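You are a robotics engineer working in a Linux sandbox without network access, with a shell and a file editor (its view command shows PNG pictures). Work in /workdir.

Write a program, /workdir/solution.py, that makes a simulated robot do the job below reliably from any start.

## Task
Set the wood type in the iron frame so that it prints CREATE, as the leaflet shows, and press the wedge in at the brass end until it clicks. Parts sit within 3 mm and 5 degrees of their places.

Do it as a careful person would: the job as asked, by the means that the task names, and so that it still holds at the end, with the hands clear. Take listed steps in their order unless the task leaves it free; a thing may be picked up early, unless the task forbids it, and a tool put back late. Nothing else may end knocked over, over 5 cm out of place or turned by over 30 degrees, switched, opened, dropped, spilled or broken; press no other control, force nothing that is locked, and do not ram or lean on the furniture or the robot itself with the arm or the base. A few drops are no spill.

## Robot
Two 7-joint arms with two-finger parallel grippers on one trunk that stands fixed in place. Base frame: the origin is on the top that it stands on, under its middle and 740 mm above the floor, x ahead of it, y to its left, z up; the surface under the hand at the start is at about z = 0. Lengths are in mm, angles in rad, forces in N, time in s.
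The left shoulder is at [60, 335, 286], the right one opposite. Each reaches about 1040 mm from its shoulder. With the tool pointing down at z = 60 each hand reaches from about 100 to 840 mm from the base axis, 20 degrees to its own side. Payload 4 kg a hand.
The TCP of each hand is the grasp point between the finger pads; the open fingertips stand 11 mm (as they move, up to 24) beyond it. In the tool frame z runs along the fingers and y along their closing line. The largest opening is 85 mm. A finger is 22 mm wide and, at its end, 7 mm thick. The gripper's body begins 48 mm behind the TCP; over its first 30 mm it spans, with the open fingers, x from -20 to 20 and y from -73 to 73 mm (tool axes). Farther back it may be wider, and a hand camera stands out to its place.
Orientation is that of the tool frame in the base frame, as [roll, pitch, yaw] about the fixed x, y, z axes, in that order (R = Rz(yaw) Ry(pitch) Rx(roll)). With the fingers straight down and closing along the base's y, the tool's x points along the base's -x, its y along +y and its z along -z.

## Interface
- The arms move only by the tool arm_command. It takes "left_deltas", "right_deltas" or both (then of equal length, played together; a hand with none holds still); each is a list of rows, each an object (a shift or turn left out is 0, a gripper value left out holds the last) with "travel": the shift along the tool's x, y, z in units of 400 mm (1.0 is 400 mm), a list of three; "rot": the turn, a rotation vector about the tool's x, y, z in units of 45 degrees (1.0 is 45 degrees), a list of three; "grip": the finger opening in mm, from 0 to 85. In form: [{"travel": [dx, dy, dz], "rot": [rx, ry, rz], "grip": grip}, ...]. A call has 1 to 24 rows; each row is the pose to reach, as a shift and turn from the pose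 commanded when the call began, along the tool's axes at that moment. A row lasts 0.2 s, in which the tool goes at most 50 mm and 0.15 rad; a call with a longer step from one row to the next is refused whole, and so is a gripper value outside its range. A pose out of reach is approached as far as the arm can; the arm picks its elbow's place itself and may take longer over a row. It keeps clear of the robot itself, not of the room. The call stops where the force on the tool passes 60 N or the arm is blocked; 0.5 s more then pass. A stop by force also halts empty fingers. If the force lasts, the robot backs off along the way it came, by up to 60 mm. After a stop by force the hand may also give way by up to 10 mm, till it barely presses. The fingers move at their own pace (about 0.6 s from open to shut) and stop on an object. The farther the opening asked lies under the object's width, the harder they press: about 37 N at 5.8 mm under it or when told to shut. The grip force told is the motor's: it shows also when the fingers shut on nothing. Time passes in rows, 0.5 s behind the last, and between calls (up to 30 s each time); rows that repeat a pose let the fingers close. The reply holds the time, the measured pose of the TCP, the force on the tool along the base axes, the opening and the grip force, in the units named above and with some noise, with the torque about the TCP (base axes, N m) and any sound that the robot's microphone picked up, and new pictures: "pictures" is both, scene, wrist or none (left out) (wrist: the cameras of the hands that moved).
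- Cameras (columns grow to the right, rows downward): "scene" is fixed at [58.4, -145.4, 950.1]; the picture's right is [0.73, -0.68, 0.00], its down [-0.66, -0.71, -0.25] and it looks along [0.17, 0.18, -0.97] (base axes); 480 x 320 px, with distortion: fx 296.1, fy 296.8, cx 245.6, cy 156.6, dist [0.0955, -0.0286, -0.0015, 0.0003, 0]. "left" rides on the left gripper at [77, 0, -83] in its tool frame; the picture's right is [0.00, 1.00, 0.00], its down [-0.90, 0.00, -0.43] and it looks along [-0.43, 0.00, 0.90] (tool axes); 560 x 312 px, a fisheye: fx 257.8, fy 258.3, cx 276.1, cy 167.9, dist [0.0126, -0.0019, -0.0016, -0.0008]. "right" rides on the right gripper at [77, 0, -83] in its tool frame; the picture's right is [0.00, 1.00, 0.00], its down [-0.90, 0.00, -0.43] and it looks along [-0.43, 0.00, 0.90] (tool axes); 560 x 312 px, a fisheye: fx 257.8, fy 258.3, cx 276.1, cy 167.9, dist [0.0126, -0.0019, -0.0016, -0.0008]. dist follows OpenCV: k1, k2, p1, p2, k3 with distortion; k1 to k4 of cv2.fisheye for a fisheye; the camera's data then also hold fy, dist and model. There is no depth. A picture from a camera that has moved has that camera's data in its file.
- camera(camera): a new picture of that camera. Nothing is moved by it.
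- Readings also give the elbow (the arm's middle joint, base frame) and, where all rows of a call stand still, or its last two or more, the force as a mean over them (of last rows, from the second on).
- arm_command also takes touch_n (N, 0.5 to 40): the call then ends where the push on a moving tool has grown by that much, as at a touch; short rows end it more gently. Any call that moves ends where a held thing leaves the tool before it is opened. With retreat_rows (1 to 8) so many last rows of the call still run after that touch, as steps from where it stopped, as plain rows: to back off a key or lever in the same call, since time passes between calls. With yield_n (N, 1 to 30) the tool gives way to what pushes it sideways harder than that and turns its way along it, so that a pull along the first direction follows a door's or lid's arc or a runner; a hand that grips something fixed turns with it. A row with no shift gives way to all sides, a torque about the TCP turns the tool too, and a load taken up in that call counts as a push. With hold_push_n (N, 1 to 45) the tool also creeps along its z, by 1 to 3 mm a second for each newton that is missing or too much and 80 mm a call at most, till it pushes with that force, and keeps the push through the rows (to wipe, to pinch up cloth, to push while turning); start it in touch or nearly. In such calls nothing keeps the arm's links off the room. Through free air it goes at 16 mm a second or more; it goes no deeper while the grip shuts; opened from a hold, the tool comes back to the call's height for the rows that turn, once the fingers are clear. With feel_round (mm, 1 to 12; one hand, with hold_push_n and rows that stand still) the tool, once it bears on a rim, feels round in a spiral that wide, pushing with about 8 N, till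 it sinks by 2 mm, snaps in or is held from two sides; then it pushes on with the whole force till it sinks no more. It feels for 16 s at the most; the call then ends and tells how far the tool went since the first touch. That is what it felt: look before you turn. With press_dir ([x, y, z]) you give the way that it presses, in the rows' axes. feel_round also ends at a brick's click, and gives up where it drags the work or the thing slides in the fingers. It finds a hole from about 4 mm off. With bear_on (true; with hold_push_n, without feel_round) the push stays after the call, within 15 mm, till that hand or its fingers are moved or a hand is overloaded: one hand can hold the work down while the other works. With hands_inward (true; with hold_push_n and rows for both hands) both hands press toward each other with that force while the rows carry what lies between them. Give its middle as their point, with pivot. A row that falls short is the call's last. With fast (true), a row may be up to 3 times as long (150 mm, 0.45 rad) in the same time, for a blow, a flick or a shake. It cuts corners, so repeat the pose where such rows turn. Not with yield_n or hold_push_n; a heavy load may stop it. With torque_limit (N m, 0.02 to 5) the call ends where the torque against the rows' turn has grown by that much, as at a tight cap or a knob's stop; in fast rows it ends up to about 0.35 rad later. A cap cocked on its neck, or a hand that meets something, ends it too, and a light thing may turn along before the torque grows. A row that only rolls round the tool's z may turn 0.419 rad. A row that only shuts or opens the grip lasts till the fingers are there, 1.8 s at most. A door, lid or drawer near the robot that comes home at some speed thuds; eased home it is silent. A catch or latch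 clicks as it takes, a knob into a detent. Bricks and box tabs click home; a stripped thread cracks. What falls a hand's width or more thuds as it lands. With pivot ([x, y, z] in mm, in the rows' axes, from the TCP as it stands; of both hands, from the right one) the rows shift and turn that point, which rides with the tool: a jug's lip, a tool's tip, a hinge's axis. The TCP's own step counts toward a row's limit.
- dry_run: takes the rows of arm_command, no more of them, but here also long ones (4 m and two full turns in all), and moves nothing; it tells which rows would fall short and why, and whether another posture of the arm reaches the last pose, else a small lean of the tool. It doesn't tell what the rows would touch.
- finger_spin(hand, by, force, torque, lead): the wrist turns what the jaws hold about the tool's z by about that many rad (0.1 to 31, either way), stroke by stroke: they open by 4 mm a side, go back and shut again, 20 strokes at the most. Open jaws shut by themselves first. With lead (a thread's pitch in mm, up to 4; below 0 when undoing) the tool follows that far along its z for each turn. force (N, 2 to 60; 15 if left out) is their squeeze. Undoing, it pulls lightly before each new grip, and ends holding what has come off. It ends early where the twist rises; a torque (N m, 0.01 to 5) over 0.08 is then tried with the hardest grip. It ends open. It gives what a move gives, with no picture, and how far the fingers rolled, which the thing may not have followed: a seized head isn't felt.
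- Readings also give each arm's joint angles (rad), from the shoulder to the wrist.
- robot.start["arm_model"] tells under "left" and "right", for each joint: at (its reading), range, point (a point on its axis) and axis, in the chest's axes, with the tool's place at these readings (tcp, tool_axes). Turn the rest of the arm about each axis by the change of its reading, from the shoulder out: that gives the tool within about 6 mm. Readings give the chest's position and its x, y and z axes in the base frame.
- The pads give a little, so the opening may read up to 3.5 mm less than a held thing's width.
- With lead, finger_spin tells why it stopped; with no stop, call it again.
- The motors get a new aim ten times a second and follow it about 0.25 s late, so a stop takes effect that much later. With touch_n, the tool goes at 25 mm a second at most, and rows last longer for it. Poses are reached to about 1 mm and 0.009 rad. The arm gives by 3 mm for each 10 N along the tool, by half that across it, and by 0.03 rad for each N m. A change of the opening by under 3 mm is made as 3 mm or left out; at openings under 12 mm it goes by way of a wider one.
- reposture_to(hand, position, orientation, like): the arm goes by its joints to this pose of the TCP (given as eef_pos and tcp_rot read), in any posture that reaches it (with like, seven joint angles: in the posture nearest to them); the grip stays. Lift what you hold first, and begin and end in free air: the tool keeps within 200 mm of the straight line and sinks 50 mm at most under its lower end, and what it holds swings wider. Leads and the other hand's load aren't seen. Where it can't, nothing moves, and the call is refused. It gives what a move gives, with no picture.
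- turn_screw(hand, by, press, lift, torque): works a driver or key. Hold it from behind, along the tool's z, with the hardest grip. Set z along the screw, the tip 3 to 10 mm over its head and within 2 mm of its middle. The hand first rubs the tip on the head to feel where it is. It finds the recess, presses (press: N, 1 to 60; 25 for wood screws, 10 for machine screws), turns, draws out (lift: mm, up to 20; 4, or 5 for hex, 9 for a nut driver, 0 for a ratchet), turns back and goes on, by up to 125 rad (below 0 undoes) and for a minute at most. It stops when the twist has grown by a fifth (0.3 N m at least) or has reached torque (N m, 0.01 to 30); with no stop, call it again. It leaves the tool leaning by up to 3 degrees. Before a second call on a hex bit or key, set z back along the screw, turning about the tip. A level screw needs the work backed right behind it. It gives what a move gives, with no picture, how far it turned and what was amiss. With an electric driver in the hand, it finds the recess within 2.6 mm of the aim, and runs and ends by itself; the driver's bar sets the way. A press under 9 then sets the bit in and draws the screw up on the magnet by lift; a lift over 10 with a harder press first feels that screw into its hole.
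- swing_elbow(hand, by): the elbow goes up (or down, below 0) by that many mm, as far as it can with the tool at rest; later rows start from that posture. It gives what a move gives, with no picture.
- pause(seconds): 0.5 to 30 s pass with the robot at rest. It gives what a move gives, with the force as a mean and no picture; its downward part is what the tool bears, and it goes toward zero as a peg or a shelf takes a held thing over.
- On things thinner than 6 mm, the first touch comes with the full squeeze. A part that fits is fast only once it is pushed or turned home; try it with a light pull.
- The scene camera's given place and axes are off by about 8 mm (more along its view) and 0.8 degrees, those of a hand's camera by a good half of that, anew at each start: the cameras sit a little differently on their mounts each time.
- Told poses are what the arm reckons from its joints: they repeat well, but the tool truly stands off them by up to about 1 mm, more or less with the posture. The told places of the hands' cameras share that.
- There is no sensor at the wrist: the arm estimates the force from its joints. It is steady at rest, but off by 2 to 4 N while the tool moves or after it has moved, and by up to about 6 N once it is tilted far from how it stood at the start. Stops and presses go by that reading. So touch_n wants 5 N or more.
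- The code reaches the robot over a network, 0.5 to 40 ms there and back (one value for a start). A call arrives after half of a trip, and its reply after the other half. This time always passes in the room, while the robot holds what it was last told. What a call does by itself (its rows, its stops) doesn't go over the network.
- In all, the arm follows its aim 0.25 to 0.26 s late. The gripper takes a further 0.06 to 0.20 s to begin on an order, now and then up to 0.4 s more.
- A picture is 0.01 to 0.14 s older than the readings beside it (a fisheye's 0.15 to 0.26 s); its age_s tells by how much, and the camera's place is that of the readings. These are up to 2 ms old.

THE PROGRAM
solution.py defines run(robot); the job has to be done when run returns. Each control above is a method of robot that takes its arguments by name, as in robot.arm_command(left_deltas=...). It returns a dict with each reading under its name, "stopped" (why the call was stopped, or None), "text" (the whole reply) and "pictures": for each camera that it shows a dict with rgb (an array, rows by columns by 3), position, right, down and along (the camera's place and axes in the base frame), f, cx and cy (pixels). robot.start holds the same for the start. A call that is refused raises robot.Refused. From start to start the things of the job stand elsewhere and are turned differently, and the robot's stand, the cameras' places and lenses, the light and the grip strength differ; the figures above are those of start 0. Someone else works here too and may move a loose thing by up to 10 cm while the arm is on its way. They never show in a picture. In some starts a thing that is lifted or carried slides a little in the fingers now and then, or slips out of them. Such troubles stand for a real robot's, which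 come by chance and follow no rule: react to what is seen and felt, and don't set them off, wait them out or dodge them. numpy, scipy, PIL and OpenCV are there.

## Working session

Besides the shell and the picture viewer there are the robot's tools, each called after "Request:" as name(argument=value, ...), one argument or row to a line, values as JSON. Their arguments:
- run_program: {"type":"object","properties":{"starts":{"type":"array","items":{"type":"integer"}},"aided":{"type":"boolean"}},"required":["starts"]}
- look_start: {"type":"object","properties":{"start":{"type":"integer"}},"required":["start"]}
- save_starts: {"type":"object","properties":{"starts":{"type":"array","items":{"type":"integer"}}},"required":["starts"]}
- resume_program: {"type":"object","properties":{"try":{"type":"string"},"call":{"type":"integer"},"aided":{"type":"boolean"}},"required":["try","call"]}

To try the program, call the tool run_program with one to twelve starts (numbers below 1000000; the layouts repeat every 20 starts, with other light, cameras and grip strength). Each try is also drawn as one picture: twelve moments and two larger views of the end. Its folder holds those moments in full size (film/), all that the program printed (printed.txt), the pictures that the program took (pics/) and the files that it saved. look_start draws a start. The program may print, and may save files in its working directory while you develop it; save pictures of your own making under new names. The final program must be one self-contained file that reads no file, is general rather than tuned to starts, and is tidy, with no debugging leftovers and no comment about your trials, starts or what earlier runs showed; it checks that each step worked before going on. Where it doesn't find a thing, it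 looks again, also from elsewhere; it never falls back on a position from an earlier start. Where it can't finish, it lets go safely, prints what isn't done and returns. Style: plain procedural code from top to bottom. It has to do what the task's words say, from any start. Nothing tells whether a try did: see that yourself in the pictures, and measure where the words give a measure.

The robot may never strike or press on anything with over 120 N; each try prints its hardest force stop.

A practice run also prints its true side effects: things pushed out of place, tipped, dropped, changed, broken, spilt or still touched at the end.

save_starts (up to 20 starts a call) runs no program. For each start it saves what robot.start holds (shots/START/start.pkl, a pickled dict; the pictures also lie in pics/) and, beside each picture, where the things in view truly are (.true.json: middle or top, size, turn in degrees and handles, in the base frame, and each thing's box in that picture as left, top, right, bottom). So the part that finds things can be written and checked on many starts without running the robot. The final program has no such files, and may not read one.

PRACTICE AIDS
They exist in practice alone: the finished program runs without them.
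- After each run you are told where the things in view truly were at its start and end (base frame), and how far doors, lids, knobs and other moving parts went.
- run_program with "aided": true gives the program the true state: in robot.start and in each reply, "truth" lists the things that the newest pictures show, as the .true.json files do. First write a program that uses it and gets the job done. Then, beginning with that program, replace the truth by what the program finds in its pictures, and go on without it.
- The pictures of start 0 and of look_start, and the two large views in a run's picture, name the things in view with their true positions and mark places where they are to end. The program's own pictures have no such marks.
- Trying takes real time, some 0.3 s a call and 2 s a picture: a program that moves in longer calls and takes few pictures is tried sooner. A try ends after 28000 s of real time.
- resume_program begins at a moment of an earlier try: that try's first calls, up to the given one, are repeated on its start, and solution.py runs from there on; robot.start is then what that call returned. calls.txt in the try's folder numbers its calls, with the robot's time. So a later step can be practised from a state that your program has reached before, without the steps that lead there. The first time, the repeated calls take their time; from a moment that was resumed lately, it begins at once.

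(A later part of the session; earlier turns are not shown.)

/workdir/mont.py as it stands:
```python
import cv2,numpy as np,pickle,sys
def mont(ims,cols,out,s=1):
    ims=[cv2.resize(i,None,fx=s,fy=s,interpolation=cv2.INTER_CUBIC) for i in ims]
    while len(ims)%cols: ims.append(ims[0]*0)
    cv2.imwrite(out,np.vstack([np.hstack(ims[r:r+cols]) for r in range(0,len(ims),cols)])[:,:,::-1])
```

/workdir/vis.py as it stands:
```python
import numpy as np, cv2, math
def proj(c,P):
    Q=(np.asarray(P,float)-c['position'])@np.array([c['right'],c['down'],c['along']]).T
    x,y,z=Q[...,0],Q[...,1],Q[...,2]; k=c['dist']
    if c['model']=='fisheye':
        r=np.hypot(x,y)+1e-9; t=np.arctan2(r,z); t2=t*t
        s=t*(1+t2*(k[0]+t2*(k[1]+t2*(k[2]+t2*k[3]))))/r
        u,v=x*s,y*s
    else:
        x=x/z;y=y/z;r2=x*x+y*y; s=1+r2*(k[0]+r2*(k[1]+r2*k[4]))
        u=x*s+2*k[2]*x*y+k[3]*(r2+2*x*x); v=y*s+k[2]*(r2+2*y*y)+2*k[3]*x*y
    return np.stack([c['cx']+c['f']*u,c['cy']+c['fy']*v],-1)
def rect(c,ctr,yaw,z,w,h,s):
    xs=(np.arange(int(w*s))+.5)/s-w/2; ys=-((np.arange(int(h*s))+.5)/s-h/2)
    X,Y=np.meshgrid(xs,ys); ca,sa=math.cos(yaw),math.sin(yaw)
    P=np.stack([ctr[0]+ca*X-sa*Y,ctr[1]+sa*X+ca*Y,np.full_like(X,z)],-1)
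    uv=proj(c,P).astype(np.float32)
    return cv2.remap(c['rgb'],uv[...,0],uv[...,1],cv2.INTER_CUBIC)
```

View /workdir/tmp/a.png

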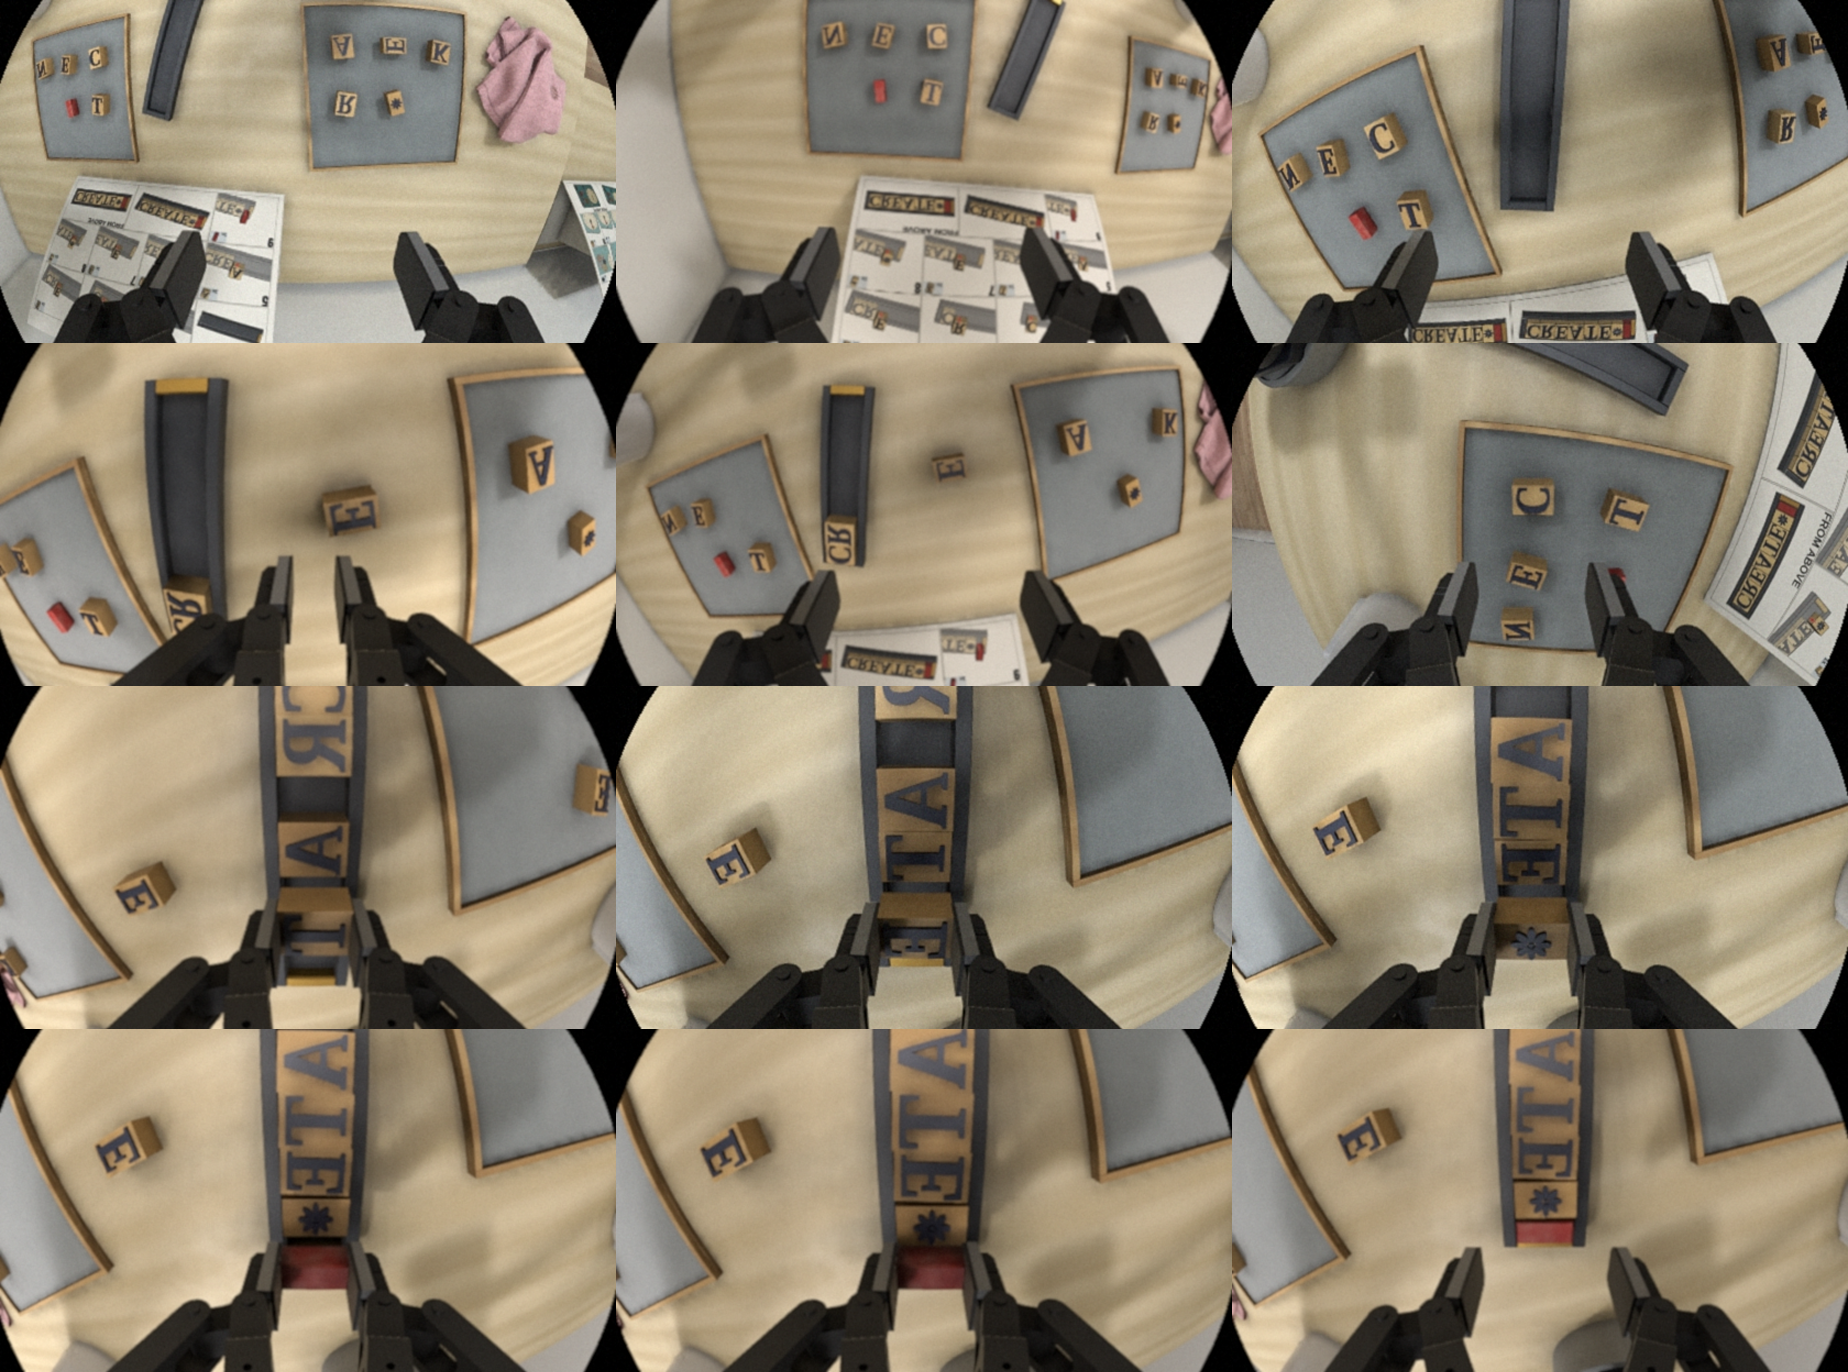

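Request:
run_program(
  starts=[1,2,3,7,12,17],
  aided=true,
)

```text
start 1: the program ran to its end; ended at 282 s after 226 calls; force stops 0; side effects: none; picture: runs/006_start1/film.png
truly, at the start (base frame, mm): iron type frame middle [305.0, 68.0, 9.0], turned -169.0 degrees; letter c block middle [265.0, -168.0, 17.0], turned -86.0 degrees; letter r block middle [356.0, 270.0, 17.0], turned -102.0 degrees; letter e block middle [276.0, 343.0, 17.0], turned -2.0 degrees; letter a block middle [276.0, 271.0, 17.0], turned -88.0 degrees; letter t block middle [343.0, -172.0, 17.0], turned 80.0 degrees; letter e block middle [265.0, -240.0, 17.0], turned -104.0 degrees; flower block middle [358.0, 342.0, 17.0], turned -77.0 degrees; red wedge middle [342.0, -244.0, 16.0], turned -84.0 degrees; word stamp leaflet middle [592.0, 105.0, 133.0], turned -87.0 degrees; letter tray middle [338.0, 341.0, 6.0], turned -92.0 degrees; wedge tray middle [323.0, -240.0, 6.0], turned -92.0 degrees; letter k block middle [284.0, 413.0, 17.0], turned -99.0 degrees; letter n block middle [260.0, -310.0, 17.0], turned -83.0 degrees
truly, at the end (base frame, mm): iron type frame middle [304.0, 68.0, 9.0], turned -169.0 degrees; letter c block middle [227.0, 53.0, 20.0], turned -169.0 degrees; letter r block middle [252.0, 58.0, 20.0], turned -169.0 degrees; letter e block middle [275.0, 63.0, 20.0], turned -169.0 degrees; letter a block middle [299.0, 68.0, 20.0], turned -169.0 degrees; letter t block middle [324.0, 72.0, 20.0], turned -169.0 degrees; letter e block middle [347.0, 77.0, 20.0], turned -169.0 degrees; flower block middle [368.0, 81.0, 20.0], turned -169.0 degrees; red wedge middle [385.0, 84.0, 19.0], turned -169.0 degrees; letter k block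 middle [284.0, 413.0, 17.0], turned -99.0 degrees; pink t-shirt middle [315.0, 607.0, 22.0], its own corners (two of the hem, then the upper outer ends) [[338.0, 556.0, 3.0], [309.0, 611.0, 2.0], [377.0, 639.0, 1.0], [200.0, 563.0, 2.0]], the middle of its top edge [280.0, 652.0, 2.0], 22% lying open; letter tray middle [338.0, 341.0, 6.0], turned -92.0 degrees
3])) [2.6, 1.1, 2.7]
  after: along -65.3 slot -65.2 [368.0, 81.0, 20.0] -169.0 0 [8.0, 31.0] frame [304.0, 68.0, 9.0] -169.0
red wedge right 3.141592653589793 -0.82 None
  lifted 30.9 30.9 [  1.1  -6.8 -22.1] 0
  carried [ -6.8  -1.3 -21.6] 0
  in [385.0, 84.0, 22.0] 0 43.5
  after: along -82.6 slot -82.4 [385.0, 84.0, 20.0] -169.0 0 [9.0, 30.0] frame [304.0, 68.0, 9.0] -169.0
  STOP right stopped in row 23 (right hand): the force on the tool changed by as much as was asked; the [385.2  84.7  55. ] [0.2 0.7 8.3] [0.001 0.004 0.001] [0.4, 0.6, 0.1]
  press 10 None [9.0, 30.0]
  STOP right stopped in row 13 (right hand): the force on the tool changed by as much as was asked; the [385.5  85.2  55.1] [ 0.5  1.2 19.1] [0.001 0.005 0.002] [-0.8, -0.4, 1.8]
  press 20 None [9.0, 30.0]
  STOP right stopped in row 20 (right hand): the force on the tool changed by as much as was asked; the [388.1  84.2  53.3] [ 3.1  0.2 17.3] [-0.002 -0.008  0.004] [-1.3, 1.2, 0.5]
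  press 30 snap [8.0, 29.0]
............................................................................................................................................................................................................................................................................................................................................................................................................................................................................................................................................................................................................................................................................................................................................................................................................................................................................................................................................................................................................................................................................................................................................................................................................................................................................................................................................................................................................................................................................................................................................................

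start 2: the program ran to its end; ended at 295 s after 227 calls; force stops 0; side effects: none; picture: runs/006_start2/film.png
truly, at the start (base frame, mm): iron type frame middle [228.0, 1.0, 9.0], turned 110.0 degrees; letter c block middle [215.0, -226.0, 17.0], turned -77.0 degrees; letter r block middle [293.0, 179.0, 17.0], turned -101.0 degrees; letter e block middle [212.0, 250.0, 17.0], turned -1.0 degrees; letter a block middle [213.0, 178.0, 17.0], turned -87.0 degrees; letter t block middle [293.0, -219.0, 17.0], turned 89.0 degrees; letter e block middle [225.0, -297.0, 17.0], turned -95.0 degrees; flower block middle [294.0, 251.0, 17.0], turned -76.0 degrees; red wedge middle [303.0, -290.0, 16.0], turned -75.0 degrees; word stamp leaflet middle [545.0, -11.0, 133.0], turned -89.0 degrees; letter tray middle [274.0, 249.0, 6.0], turned -91.0 degrees; wedge tray middle [283.0, -289.0, 6.0], turned -83.0 degrees; letter k block middle [219.0, 320.0, 17.0], turned -98.0 degrees; letter n block middle [231.0, -367.0, 17.0], turned -74.0 degrees
truly, at the end (base frame, mm): iron type frame middle [228.0, 1.0, 9.0], turned 110.0 degrees; letter c block middle [202.0, 75.0, 20.0], turned 110.0 degrees; letter r block middle [282.0, 160.0, 17.0], turned -109.0 degrees; letter e block middle [217.0, 31.0, 20.0], turned 110.0 degrees; letter a block middle [226.0, 8.0, 20.0], turned 110.0 degrees; letter t block middle [234.0, -17.0, 20.0], turned 110.0 degrees; letter e block middle [242.0, -39.0, 20.0], turned 110.0 degrees; flower block middle [249.0, -59.0, 20.0], turned 110.0 degrees; red wedge middle [256.0, -77.0, 19.0], turned 110.0 degrees; pink t-shirt middle [265.0, 557.0, 22.0], its own corners (two of the hem, then the upper outer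 ends) [[288.0, 507.0, 3.0], [259.0, 561.0, 2.0], [327.0, 590.0, 1.0], [150.0, 513.0, 2.0]], the middle of its top edge [230.0, 602.0, 2.0], 22% lying open
ock right 3.141592653589793 0.08 None
  lifted 32.0 32.0 [  1.5  -3.  -19.7] 0
  carried [ -1.1   3.5 -19.6] 1
  in [251.0, -61.0, 23.0] 0 43.3
  slid (array([-0.3, -0.6,  0. ]), array([-0.002, -0.   ,  0.002])) [0.7, 0.3, -1.0]
  after: along -64.8 slot -65.2 [250.0, -60.0, 20.0] 110.0 0 [8.0, 31.0] frame [228.0, 1.0, 9.0] 110.0
red wedge left 3.141592653589793 1.46 None
  lifted 30.8 30.8 [  2.4  -7.6 -20.7] 0
  carried [ -3.4   7.7 -21. ] 0
  in [256.0, -76.0, 22.0] 0 43.0
  after: along -82.9 slot -82.4 [256.0, -77.0, 20.0] 111.0 0 [9.0, 30.0] frame [228.0, 1.0, 9.0] 110.0
  STOP left stopped in row 22 (left hand): the force on the tool changed by as much as was asked; the  [255.7 -77.7  54.5] [-0.3 -0.7  8.5] [-0.     0.001 -0.001] [-0.8, 0.4, 1.6]
  press 10 None [9.0, 30.0]
  STOP left stopped in row 12 (left hand): the force on the tool changed by as much as was asked; the  [256.4 -77.4  53.4] [ 0.4 -0.4 17.4] [ 0.001 -0.001 -0.002] [0.0, 0.7, 0.9]
  press 20 snap [8.0, 29.0]
.............................................................................................................................................................................................................................................................................................................................................................................................................................................................................................................................................................................................................................................................................................................................................................................................................................................................................................................................................................................................................................................................................................................................................................................................................................................................................................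...............................................................................................................................................................................................................................................................

start 3: the program ran to its end; ended at 260 s after 223 calls; force stops 0; side effects: none; picture: runs/006_start3/film.png
truly, at the start (base frame, mm): iron type frame middle [288.0, 13.0, 9.0], turned -75.0 degrees; letter c block middle [245.0, -171.0, 17.0], turned -87.0 degrees; letter r block middle [306.0, 208.0, 17.0], turned -102.0 degrees; letter e block middle [227.0, 281.0, 17.0], turned -2.0 degrees; letter a block middle [226.0, 209.0, 17.0], turned -88.0 degrees; letter t block middle [323.0, -176.0, 17.0], turned 79.0 degrees; letter e block middle [244.0, -243.0, 17.0], turned -105.0 degrees; flower block middle [309.0, 280.0, 17.0], turned -77.0 degrees; red wedge middle [322.0, -248.0, 16.0], turned -85.0 degrees; word stamp leaflet middle [564.0, -26.0, 133.0], turned -91.0 degrees; letter tray middle [289.0, 278.0, 6.0], turned -92.0 degrees; letter k block middle [236.0, 351.0, 17.0], turned -99.0 degrees; wedge tray middle [302.0, -244.0, 6.0], turned -93.0 degrees; letter n block middle [239.0, -313.0, 17.0], turned -84.0 degrees
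truly, at the end (base frame, mm): iron type frame middle [288.0, 13.0, 9.0], turned -75.0 degrees; letter c block middle [308.0, -63.0, 20.0], turned -75.0 degrees; letter r block middle [302.0, -39.0, 20.0], turned -75.0 degrees; letter e block middle [296.0, -16.0, 20.0], turned -75.0 degrees; letter a block middle [289.0, 8.0, 20.0], turned -75.0 degrees; letter t block middle [283.0, 33.0, 20.0], turned -75.0 degrees; letter e block middle [276.0, 55.0, 20.0], turned -75.0 degrees; flower block middle [272.0, 76.0, 20.0], turned -75.0 degrees; red wedge middle [267.0, 93.0, 19.0], turned -75.0 degrees; pink t-shirt middle [265.0, 557.0, 22.0], its own corners (two of the hem, then the upper outer ends) [[288.0, 506.0, 3.0], [259.0, 561.0, 2.0], [327.0, 589.0, 1.0], [150.0, 513.0, 2.0]], the middle of its top edge [230.0, 602.0, 2.0], 22% lying open
7.  -21.1] 0
  in [267.0, 93.0, 21.0] 0 42.5
  after: along -82.7 slot -82.4 [267.0, 93.0, 20.0] -75.0 0 [9.0, 30.0] frame [288.0, 13.0, 9.0] -75.0
  STOP right stopped in row 21 (right hand): the force on the tool changed by as much as was asked; the [267.1  93.4  55.2] [0.1 0.4 9.2] [-0.002 -0.002 -0.   ] [-0.8, -1.3, 1.3]
  press 10 None [9.0, 30.0]
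  STOP right stopped in row 12 (right hand): the force on the tool changed by as much as was asked; the [267.1  93.5  55.2] [ 0.1  0.5 19.2] [-0.002  0.    -0.   ] [-0.5, -1.2, 1.2]
  press 20 None [9.0, 30.0]
  STOP right stopped in row 17 (right hand): the force on the tool changed by as much as was asked; the [267.7  94.8  55.1] [ 0.7  1.8 19.1] [-0.002  0.    -0.002] [-0.7, -1.6, 3.1]
  press 30 None [9.0, 30.0]
  STOP right None [267.3  96.2  53.1] [ 0.3  3.2 17.1] [ 0.004 -0.004 -0.   ] [-4.1, -3.7, 35.6]
  press 40 snap [8.0, 29.0]
  STOP right None [266.2  92.   72.3] [ -1.1  -4.2 -17.7] [-0.004  0.003 -0.002] [-0.9, -1.8, 1.4]
............................................................................................................................................................................................................................................................................................................................................................................................................................................................................................................................................................................................................................................................................................................................................................................................................................................................................................................................................................................................................................................................................................................................................................................................................................................................................................................................................................................................................................................................................................................................................................

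start 7: the program ran to its end; ended at 245 s after 221 calls; force stops 0; side effects: none; picture: runs/006_start7/film.png
truly, at the start (base frame, mm): iron type frame middle [372.0, 108.0, 9.0], turned -20.0 degrees; letter c block middle [295.0, -143.0, 17.0], turned -87.0 degrees; letter r block middle [362.0, 258.0, 17.0], turned -92.0 degrees; letter e block middle [271.0, 317.0, 17.0], turned 8.0 degrees; letter a block middle [283.0, 246.0, 17.0], turned -78.0 degrees; letter t block middle [373.0, -148.0, 17.0], turned 79.0 degrees; letter e block middle [294.0, -215.0, 17.0], turned -105.0 degrees; flower block middle [352.0, 330.0, 17.0], turned -67.0 degrees; red wedge middle [372.0, -220.0, 16.0], turned -85.0 degrees; word stamp leaflet middle [612.0, 17.0, 133.0], turned -89.0 degrees; wedge tray middle [352.0, -215.0, 6.0], turned -93.0 degrees; letter tray middle [333.0, 325.0, 6.0], turned -82.0 degrees; letter n block middle [289.0, -285.0, 17.0], turned -84.0 degrees; letter k block middle [268.0, 387.0, 17.0], turned -89.0 degrees; pink t-shirt middle [315.0, 607.0, 22.0], its own corners (two of the hem, then the upper outer ends) [[338.0, 556.0, 3.0], [309.0, 611.0, 2.0], [377.0, 639.0, 1.0], [200.0, 563.0, 2.0]], the middle of its top edge [280.0, 652.0, 2.0], 22% lying open
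truly, at the end (base frame, mm): iron type frame middle [372.0, 108.0, 9.0], turned -20.0 degrees; letter c block middle [446.0, 82.0, 20.0], turned -20.0 degrees; letter r block middle [422.0, 90.0, 20.0], turned -20.0 degrees; letter e block middle [400.0, 98.0, 20.0], turned -20.0 degrees; letter a block middle [377.0, 106.0, 20.0], turned -20.0 degrees; letter t block middle [353.0, 116.0, 20.0], turned -20.0 degrees; letter e block middle [330.0, 124.0, 20.0], turned -18.0 degrees; flower block middle [304.0, 134.0, 18.0], turned 164.0 degrees; red wedge middle [297.0, 135.0, 39.0], turned -20.0 degrees; pink t-shirt middle [315.0, 607.0, 22.0], its own corners (two of the hem, then the upper outer ends) [[338.0, 556.0, 3.0], [309.0, 611.0, 2.0], [377.0, 639.0, 1.0], [200.0, 563.0, 2.0]], the middle of its top edge [280.0, 652.0, 2.0], 22% lying open; letter k block middle [268.0, 387.0, 17.0], turned -89.0 degrees
[0.1, -0.9, 0.9]
  in [295.0, 136.0, 39.0] 1 58.1
  after: along -81.9 slot -82.4 [295.0, 136.0, 39.0] -20.0 0 [28.0, 49.0] frame [372.0, 108.0, 9.0] -20.0
  STOP right stopped in row 7 (right hand): the force on the tool changed by as much as was asked; the  [295.2 136.4  72.6] [ 0.2  0.3 25.7] [-0.004  0.001  0.001] [-0.6, -0.7, 0.5]
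  press 10 None [28.0, 49.0]
  STOP right stopped in row 14 (right hand): the force on the tool changed by as much as was asked; the [295.5 136.2  72.6] [ 0.4  0.1 23.7] [ 0.005 -0.003  0.001] [-0.7, -0.2, 1.1]
  press 20 None [28.0, 49.0]
  STOP right stopped in row 18 (right hand): the force on the tool changed by as much as was asked; the [295.3 135.9  72.5] [ 0.1 -0.2 23.6] [-0.001 -0.003 -0.003] [-1.2, 0.5, 2.3]
  press 30 None [28.0, 49.0]
  STOP right stopped in row 24 (right hand): the force on the tool changed by as much as was asked; the [295.  135.7  72.5] [-0.1 -0.3 23.7] [-0.    -0.003 -0.001] [-0.1, -1.0, 2.4]
  press 40 None [28.0, 49.0]
............................................................................................................................................................................................................................................................................................................................................................................................................................................................................................................................................................................................................................................................................................................................................................................................................................................................................................................................................................................................................................................................................................................................................................................................................................................................................................................................................................................................................................................................................................................................................................

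start 12: the program ran to its end; ended at 268 s after 228 calls; force stops 1, the hardest at 60 N; side effects: none; picture: runs/006_start12/film.png
truly, at the start (base frame, mm): iron type frame middle [211.0, 48.0, 9.0], turned 19.0 degrees; letter c block middle [232.0, -152.0, 17.0], turned -79.0 degrees; letter r block middle [308.0, 184.0, 17.0], turned -104.0 degrees; letter e block middle [231.0, 260.0, 17.0], turned -4.0 degrees; letter a block middle [228.0, 188.0, 17.0], turned -90.0 degrees; letter t block middle [310.0, -148.0, 17.0], turned 87.0 degrees; letter e block middle [240.0, -224.0, 17.0], turned -97.0 degrees; flower block middle [313.0, 256.0, 17.0], turned -79.0 degrees; red wedge middle [318.0, -219.0, 16.0], turned -77.0 degrees; word stamp leaflet middle [561.0, -13.0, 133.0], turned -90.0 degrees; letter tray middle [293.0, 255.0, 6.0], turned -94.0 degrees; letter k block middle [242.0, 329.0, 17.0], turned -101.0 degrees; wedge tray middle [298.0, -217.0, 6.0], turned -85.0 degrees; letter n block middle [244.0, -294.0, 17.0], turned -76.0 degrees
truly, at the end (base frame, mm): iron type frame middle [211.0, 48.0, 9.0], turned 19.0 degrees; letter c block middle [285.0, 74.0, 20.0], turned 19.0 degrees; letter r block middle [262.0, 65.0, 20.0], turned 19.0 degrees; letter e block middle [239.0, 57.0, 20.0], turned 19.0 degrees; letter a block middle [216.0, 49.0, 20.0], turned 19.0 degrees; letter t block middle [192.0, 41.0, 20.0], turned 19.0 degrees; letter e block middle [170.0, 33.0, 20.0], turned 19.0 degrees; flower block middle [150.0, 26.0, 20.0], turned 19.0 degrees; red wedge middle [133.0, 20.0, 20.0], turned 20.0 degrees; pink t-shirt middle [265.0, 557.0, 22.0], its own corners (two of the hem, then the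 upper outer ends) [[288.0, 507.0, 3.0], [259.0, 561.0, 2.0], [327.0, 590.0, 1.0], [150.0, 513.0, 2.0]], the middle of its top edge [230.0, 602.0, 2.0], 22% lying open
arried [  5.6   1.2 -20.4] 0
  in [132.0, 20.0, 22.0] 0 42.7
  after: along -82.9 slot -82.4 [133.0, 20.0, 20.0] 20.0 0 [9.0, 30.0] frame [211.0, 48.0, 9.0] 19.0
  STOP right stopped in row 18 (right hand): the force on the tool changed by as much as was asked; the [133.6  19.5  55.7] [ 0.6 -0.5  9.7] [ 0.004 -0.    -0.001] [0.1, -0.3, 1.5]
  press 10 None [9.0, 30.0]
  STOP right stopped in row 10 (right hand): the force on the tool changed by as much as was asked; the [133.9  20.4  55.6] [ 0.9  0.4 19.6] [-0.005 -0.012 -0.004] [-1.7, -0.9, 1.1]
  press 20 None [9.0, 30.0]
  STOP right stopped in row 14 (right hand): the force on the tool changed by as much as was asked; the [132.5  19.9  55.6] [-0.5 -0.1 19.6] [ 0.002 -0.     0.002] [0.1, -0.3, 1.9]
  press 30 None [9.0, 30.0]
  STOP right stopped in row 3 (right hand): the force on the tool passed its limit at 60 N (the reading [131.8  19.3  55.6] [-1.2 -0.7 19.6] [ 0.002 -0.     0.002] [-0.9, 0.4, 2.1]
  press 40 None [9.0, 30.0]
.................................................................................................................................................................................................................................................................................................................................................................................................................................................................................................................................................................................................................................................................................................................................................................................................................................................................................................................................................................................................................................................................................................................................................................................................................................................................................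...........................................................................................................................................................................................................................................................................

start 17: the program ran to its end; ended at 284 s after 234 calls; force stops 0; side effects: none; picture: runs/006_start17/film.png
truly, at the start (base frame, mm): iron type frame middle [270.0, -3.0, 9.0], turned 28.0 degrees; letter c block middle [242.0, -188.0, 17.0], turned -82.0 degrees; letter r block middle [318.0, 148.0, 17.0], turned -99.0 degrees; letter e block middle [235.0, 216.0, 17.0], turned 1.0 degrees; letter a block middle [238.0, 144.0, 17.0], turned -85.0 degrees; letter t block middle [320.0, -188.0, 17.0], turned 84.0 degrees; letter e block middle [246.0, -260.0, 17.0], turned -100.0 degrees; flower block middle [317.0, 220.0, 17.0], turned -74.0 degrees; red wedge middle [324.0, -259.0, 16.0], turned -80.0 degrees; wedge tray middle [304.0, -256.0, 6.0], turned -88.0 degrees; word stamp leaflet middle [551.0, -1.0, 133.0], turned -91.0 degrees; letter n block middle [246.0, -330.0, 17.0], turned -79.0 degrees; letter tray middle [297.0, 217.0, 6.0], turned -89.0 degrees; letter k block middle [240.0, 287.0, 17.0], turned -96.0 degrees
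truly, at the end (base frame, mm): iron type frame middle [270.0, -3.0, 9.0], turned 28.0 degrees; letter c block middle [339.0, 34.0, 20.0], turned 28.0 degrees; letter r block middle [317.0, 22.0, 20.0], turned 28.0 degrees; letter e block middle [296.0, 11.0, 20.0], turned 28.0 degrees; letter a block middle [275.0, -1.0, 20.0], turned 28.0 degrees; letter t block middle [252.0, -13.0, 20.0], turned 28.0 degrees; letter e block middle [231.0, -24.0, 20.0], turned 28.0 degrees; flower block middle [213.0, -34.0, 20.0], turned 28.0 degrees; red wedge middle [197.0, -42.0, 20.0], turned 28.0 degrees; pink t-shirt middle [265.0, 557.0, 22.0], its own corners (two of the hem, then the upper outer ends) [[288.0, 506.0, 3.0], [259.0, 561.0, 2.0], [327.0, 589.0, 1.0], [150.0, 513.0, 2.0]], the middle of its top edge [230.0, 602.0, 2.0], 22% lying open
197.0, -42.0, 20.0] 29.0 0 [9.0, 30.0] frame [270.0, -3.0, 9.0] 28.0
  STOP right stopped in row 20 (right hand): the force on the tool changed by as much as was asked; the [197.7 -41.7  55.5] [0.7 0.3 8.8] [-0.    -0.003 -0.   ] [0.9, 0.7, 1.2]
  press 10 None [9.0, 30.0]
  STOP right stopped in row 10 (right hand): the force on the tool changed by as much as was asked; the [197.8 -41.6  55.4] [ 0.8  0.4 19.4] [ 0.005 -0.008 -0.002] [1.0, 0.7, 2.1]
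  press 20 None [9.0, 30.0]
  STOP right stopped in row 13 (right hand): the force on the tool changed by as much as was asked; the [197.6 -42.8  55.4] [ 0.6 -0.8 19.4] [ 0.001 -0.001 -0.004] [0.1, -2.1, 3.3]
  press 30 None [9.0, 30.0]
  STOP right stopped in row 18 (right hand): the force on the tool changed by as much as was asked; the [197.5 -42.1  55.4] [ 0.5 -0.1 19.4] [-0.007 -0.004  0.   ] [-0.6, -2.1, 5.0]
  press 40 None [9.0, 30.0]
  STOP right None [ 382.4 -470.8  427.8] [ 2.4 -0.8 -2.2] [-0.002  0.     0.001] [0.7, -0.7, 0.7]
............................................................................................................................................................................................................................................................................................................................................................................................................................................................................................................................................................................................................................................................................................................................................................................................................................................................................................................................................................................................................................................................................................................................................................................................................................................................................................................................................................................................................................................................................................................................................................
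```

```bash
cd /workdir; for s in 1 2 3 7 12 17; do echo "== $s"; grep -E 'MOVED|LOST|NO PLAN|HEARD|left the tool|row [0-9].*short' runs/006_start$s/printed.txt | cut -c1-260; grep -E 'lifted|carried' runs/006_start$s/printed.txt | sed -E 's/.* +(-?[0-9.]+) ?\] ([0-9]+)/\1\/\2/' | tr '\n' ' '; echo; done; grep -A9 'flower block' runs/006_start7/printed.txt | cut -c1-200 | head -12; python3 -c "
from mont import *
from vis import *
ims=[]
for s in (1,2,3,7,12,17):
    L=pickle.load(open(f'runs/006_start{s}/log.pkl','rb'))
    ims.append(L[-1]['pic']['rgb'][60:250,180:380])
for s in (1,2,3,7,12,17):
    L=pickle.load(open(f'runs/006_start{s}/log.pkl','rb'))
    ims.append([l for l in L if l['tag']=='pre70'][6]['pic']['rgb'][90:280,180:380])
mont(ims,6,'tmp/a.png',1.6)
"
```

```text
== 1
-20.5/0 -20.6/1 -19./0 -19.3/0 -20.7/0 -20.6/1 -21./0 -20.4/0 -20.5/0 -20.8/0 -18.8/0 -19.4/0 -19.1/0 -21./1 -22.1/0 -21.6/0 
== 2
  MOVED2 [ 215. -226.   17.] -1.3439035240356338 {'name': 'letter c block', 'centre': [185.0, -220.0, 17.0], 'size': [24.0, 32.0, 23.0], 'yaw': -78.0, 'tilt': 0, 'foot_top_z': [6.0, 29.0]}
  STOP left stopped in row 6 (left hand): the held thing left the tool; the commanded pose is now the  [271.5 145.9  85. ] [61.9 94.3  0. ] [ 0.    -0.006  1.92 ] [2.0, 2.1, 1.9]
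  LOST {'name': 'letter r block', 'centre': [282.0, 160.0, 17.0], 'size': [26.0, 32.0, 23.0], 'yaw': -109.0, 'tilt': 0, 'foot_top_z': [6.0, 29.0]}
-18.2/0 -18.4/1 -19.9/0 -20.6/0 -21.1/0 -20.8/0 -20.1/0 -19.7/0 -19.3/0 -18.1/0 -18.8/0 -19.7/0 -19.6/1 -20.7/0 -21./0 
== 3
-20.2/0 -19.4/0 -19.6/0 -19.8/0 -18.8/0 -19.2/0 -19.5/0 -19.6/0 -19.7/0 -19.8/0 -20.4/0 -20.4/0 -19.9/0 -19.1/0 -21.6/0 -21.1/0 
== 7
-20.5/0 -19.4/0 -19.5/0 -20.3/0 -19.4/0 -20./0 -19.8/0 -20.3/0 -20.1/0 -19.9/0 -19.4/0 -19.9/0 -20./0 -19.8/0 -20.7/0 -20./0 
== 12
-20.5/0 -20.7/0 -20./0 -20.6/0 -19.8/0 -20.2/1 -19.8/0 -19.9/0 -20.5/0 -20.3/1 -19.9/0 -19.5/0 -20.1/0 -20./0 -20.3/0 -20.4/0 
== 17
-19.2/0 -19.9/0 -20./0 -20./0 -21./0 -20.1/0 -19.9/0 -22.5/0 -20.1/0 -19.8/0 -19.8/0 -20./0 -20./0 -21.3/1 -21.1/0 -21.9/0 
flower block left 3.141592653589793 -0.65 None
  lifted 32.0 32.0 [  1.3  -4.4 -20. ] 0
  carried [  4.4  -1.2 -19.8] 0
  STOP left stopped in row 3 (left hand): the force on the tool changed by as much as was asked; the c [306.7 132.3  61. ] [ 0.7  0.3 17.7] [ 0.002 -0.005 -0.002] [0.6, 0.6, 0.3]
  in [311.0, 131.0, 41.0] 0 61.0
  slid (array([-0.6, -0.4,  0.1]), array([ 0.003,  0.004, -0.002])) [0.2, -0.9, -0.1]
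  after: along -76.0 slot -65.2 [301.0, 135.0, 23.0] 75.0 90 [8.0, 37.0] frame [372.0, 108.0, 9.0] -20.0
red wedge right 3.141592653589793 -0.82 None
  lifted 30.8 30.8 [  0.6  -6.1 -20.7] 0
  carried [  6.1  -1.7 -20. ] 0
```

View /workdir/tmp/a.png

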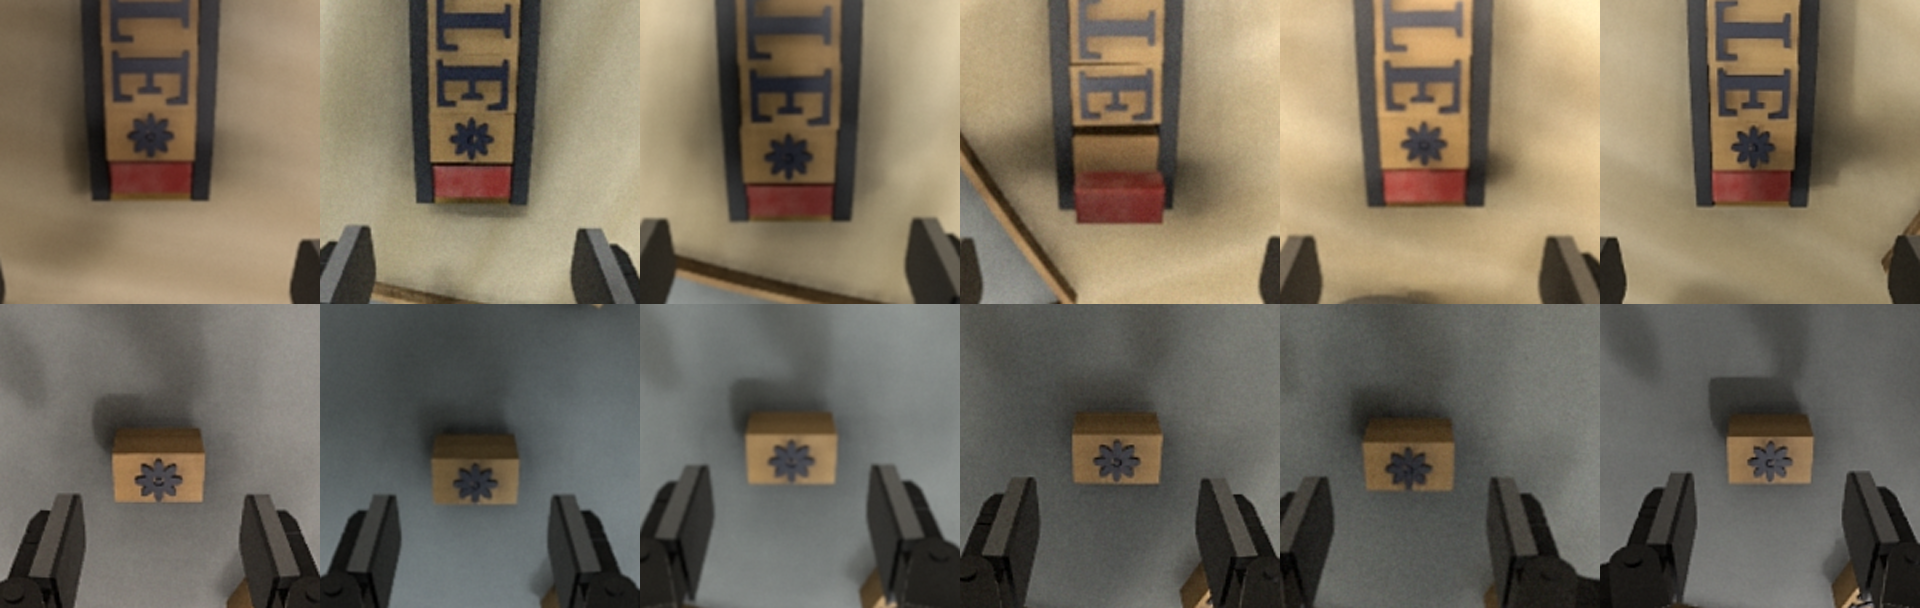

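```bash
cd /workdir; cat > stat.py <<'EOF'
import pickle,numpy as np,cv2,math
from vis import *
def samp(c,P):
    uv=proj(c,P); ok=(uv[:,0]>60)&(uv[:,0]<500)&(uv[:,1]>3)&(uv[:,1]<195)
    if ok.sum()<8: return None
    uv=uv[ok].round().astype(int); return cv2.GaussianBlur(c['rgb'].astype(np.float32),(0,0),1)[uv[:,1],uv[:,0]]
def grid(t,xs,ys,z):
    a=math.radians(t['yaw']); X,Y=np.meshgrid(xs,ys); X=X.ravel();Y=Y.ravel()
    return np.c_[t['centre'][0]+X*math.cos(a)-Y*math.sin(a),t['centre'][1]+X*math.sin(a)+Y*math.cos(a),np.full(len(X),z)]
def d(px,pc=50):
    if px is None: return '        -        '
    ch=np.log(px[:,0]/px[:,2]); 
    if pc!=50: px=px[ch>=np.percentile(ch,pc)]
    m=np.median(px,0); return '%3d %5.2f %5.2f  '%(m[1],math.log(m[0]/m[2]),math.log(m[0]/m[1]))
print('tray table blocktop frame')
for run in ['005_start0','006_start1','006_start2','006_start12']:
    L=pickle.load(open(f'runs/{run}/log.pkl','rb'))
    for h in ('left','right'):
      for tag in ('survey','calib','pre70'):
        l=[l for l in L if l['h']==h and l['tag']==tag][0]; T=l['truth']; c=l['pic']
        tr=[t for t in T if 'tray' in t['name']]; fr=[t for t in T if 'frame' in t['name']]; bl=[t for t in T if 'block' in t['name']]
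        r=np.arange(-100,101,10.)
        print(run[4:],h[0],tag[:3],d(samp(c,np.vstack([grid(t,r,r,6) for t in tr]))),d(samp(c,np.vstack([grid(t,np.arange(-125,125,5.),[-140,140],0) for t in tr]+[grid(t,[-140,140],np.arange(-125,125,5.),0) for t in tr]))),d(samp(c,np.vstack([grid(t,np.arange(-8,9,2.),np.arange(-13,14,2.),27) for t in bl])),70),d(samp(c,grid(fr[0],r*.8,[-10,0,10],10)) if fr else None))
L=pickle.load(open('runs/005_start0/log.pkl','rb'))
from mont import *
ims=[]
for l in [L[0],L[27],L[28]]+[pickle.load(open('runs/006_start%d/log.pkl'%s,'rb'))[1] for s in (1,2,12)]:
    im=cv2.GaussianBlur(l['pic']['rgb'].astype(np.float32),(0,0),.8)+4
    ims.append(cv2.applyColorMap(np.clip((np.log(im[...,0]/im[...,2])+.4)*170,0,255).astype(np.uint8),cv2.COLORMAP_TURBO)[...,::-1])
mont(ims,3,'tmp/a.png',1.1)
EOF
mv stat.py colstat.py; python3 colstat.py
```

```text
tray table blocktop frame
start0 l sur 130 -0.03 -0.04   175  0.26  0.07   137  0.45  0.17    77 -0.09 -0.03  
start0 l cal 119 -0.01 -0.02   170  0.27  0.08   128  0.53  0.18    60 -0.08 -0.03  
start0 l pre 100 -0.00 -0.01   154  0.28  0.07   113  0.56  0.19    67 -0.06 -0.03  
start0 r sur 109  0.03  0.00   154  0.34  0.11   119  0.51  0.19    88 -0.01  0.01  
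start0 r cal 114  0.09  0.04   157  0.36  0.12   120  0.52  0.20    65 -0.01  0.01  
start0 r pre 112  0.04 -0.00   172  0.31  0.11   123  0.60  0.21           -        
start1 l sur 122  0.12  0.05   175  0.39  0.15   115  0.57  0.24    70  0.05  0.05  
start1 l cal 117  0.16  0.07   172  0.38  0.14   105  0.63  0.25    67  0.04  0.03  
start1 l pre 121  0.10  0.04   186  0.36  0.14   125  0.69  0.27           -        
start1 r sur 113  0.09  0.04   175  0.33  0.13   118  0.56  0.23    74  0.00  0.03  
start1 r cal 104  0.12  0.06   154  0.34  0.13   112  0.65  0.24    50  0.02  0.04  
start1 r pre  99  0.13  0.08   145  0.35  0.14   100  0.67  0.26           -        
start2 l sur 114 -0.05 -0.05   155  0.24  0.05   114  0.38  0.13    64 -0.11 -0.06  
start2 l cal 112 -0.00 -0.02   167  0.27  0.06    98  0.42  0.15    56 -0.12 -0.06  
start2 l pre 109  0.06  0.02   150  0.27  0.07   116  0.54  0.17           -        
start2 r sur 106 -0.06 -0.06   144  0.24  0.05   121  0.42  0.15    89 -0.11 -0.05  
start2 r cal 104 -0.01 -0.04   145  0.26  0.06   110  0.44  0.16    68 -0.11 -0.06  
start2 r pre  83  0.04 -0.02   142  0.26  0.05    92  0.62  0.20           -        
start12 l sur 120  0.07  0.00   169  0.34  0.11   108  0.62  0.22    83  0.04  0.02  
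start12 l cal 124  0.11  0.02   172  0.34  0.11   118  0.58  0.21    57  0.05  0.03  
start12 l pre  96  0.06  0.00   176  0.34  0.09    89  0.70  0.26           -        
start12 r sur 125  0.13  0.03   179  0.42  0.14   128  0.62  0.24    96  0.09  0.05  
start12 r cal 115  0.19  0.07   167  0.43  0.14   131  0.68  0.24    70  0.11  0.05  
start12 r pre 116  0.24  0.09   175  0.41  0.14   110  0.72  0.25           -        
```

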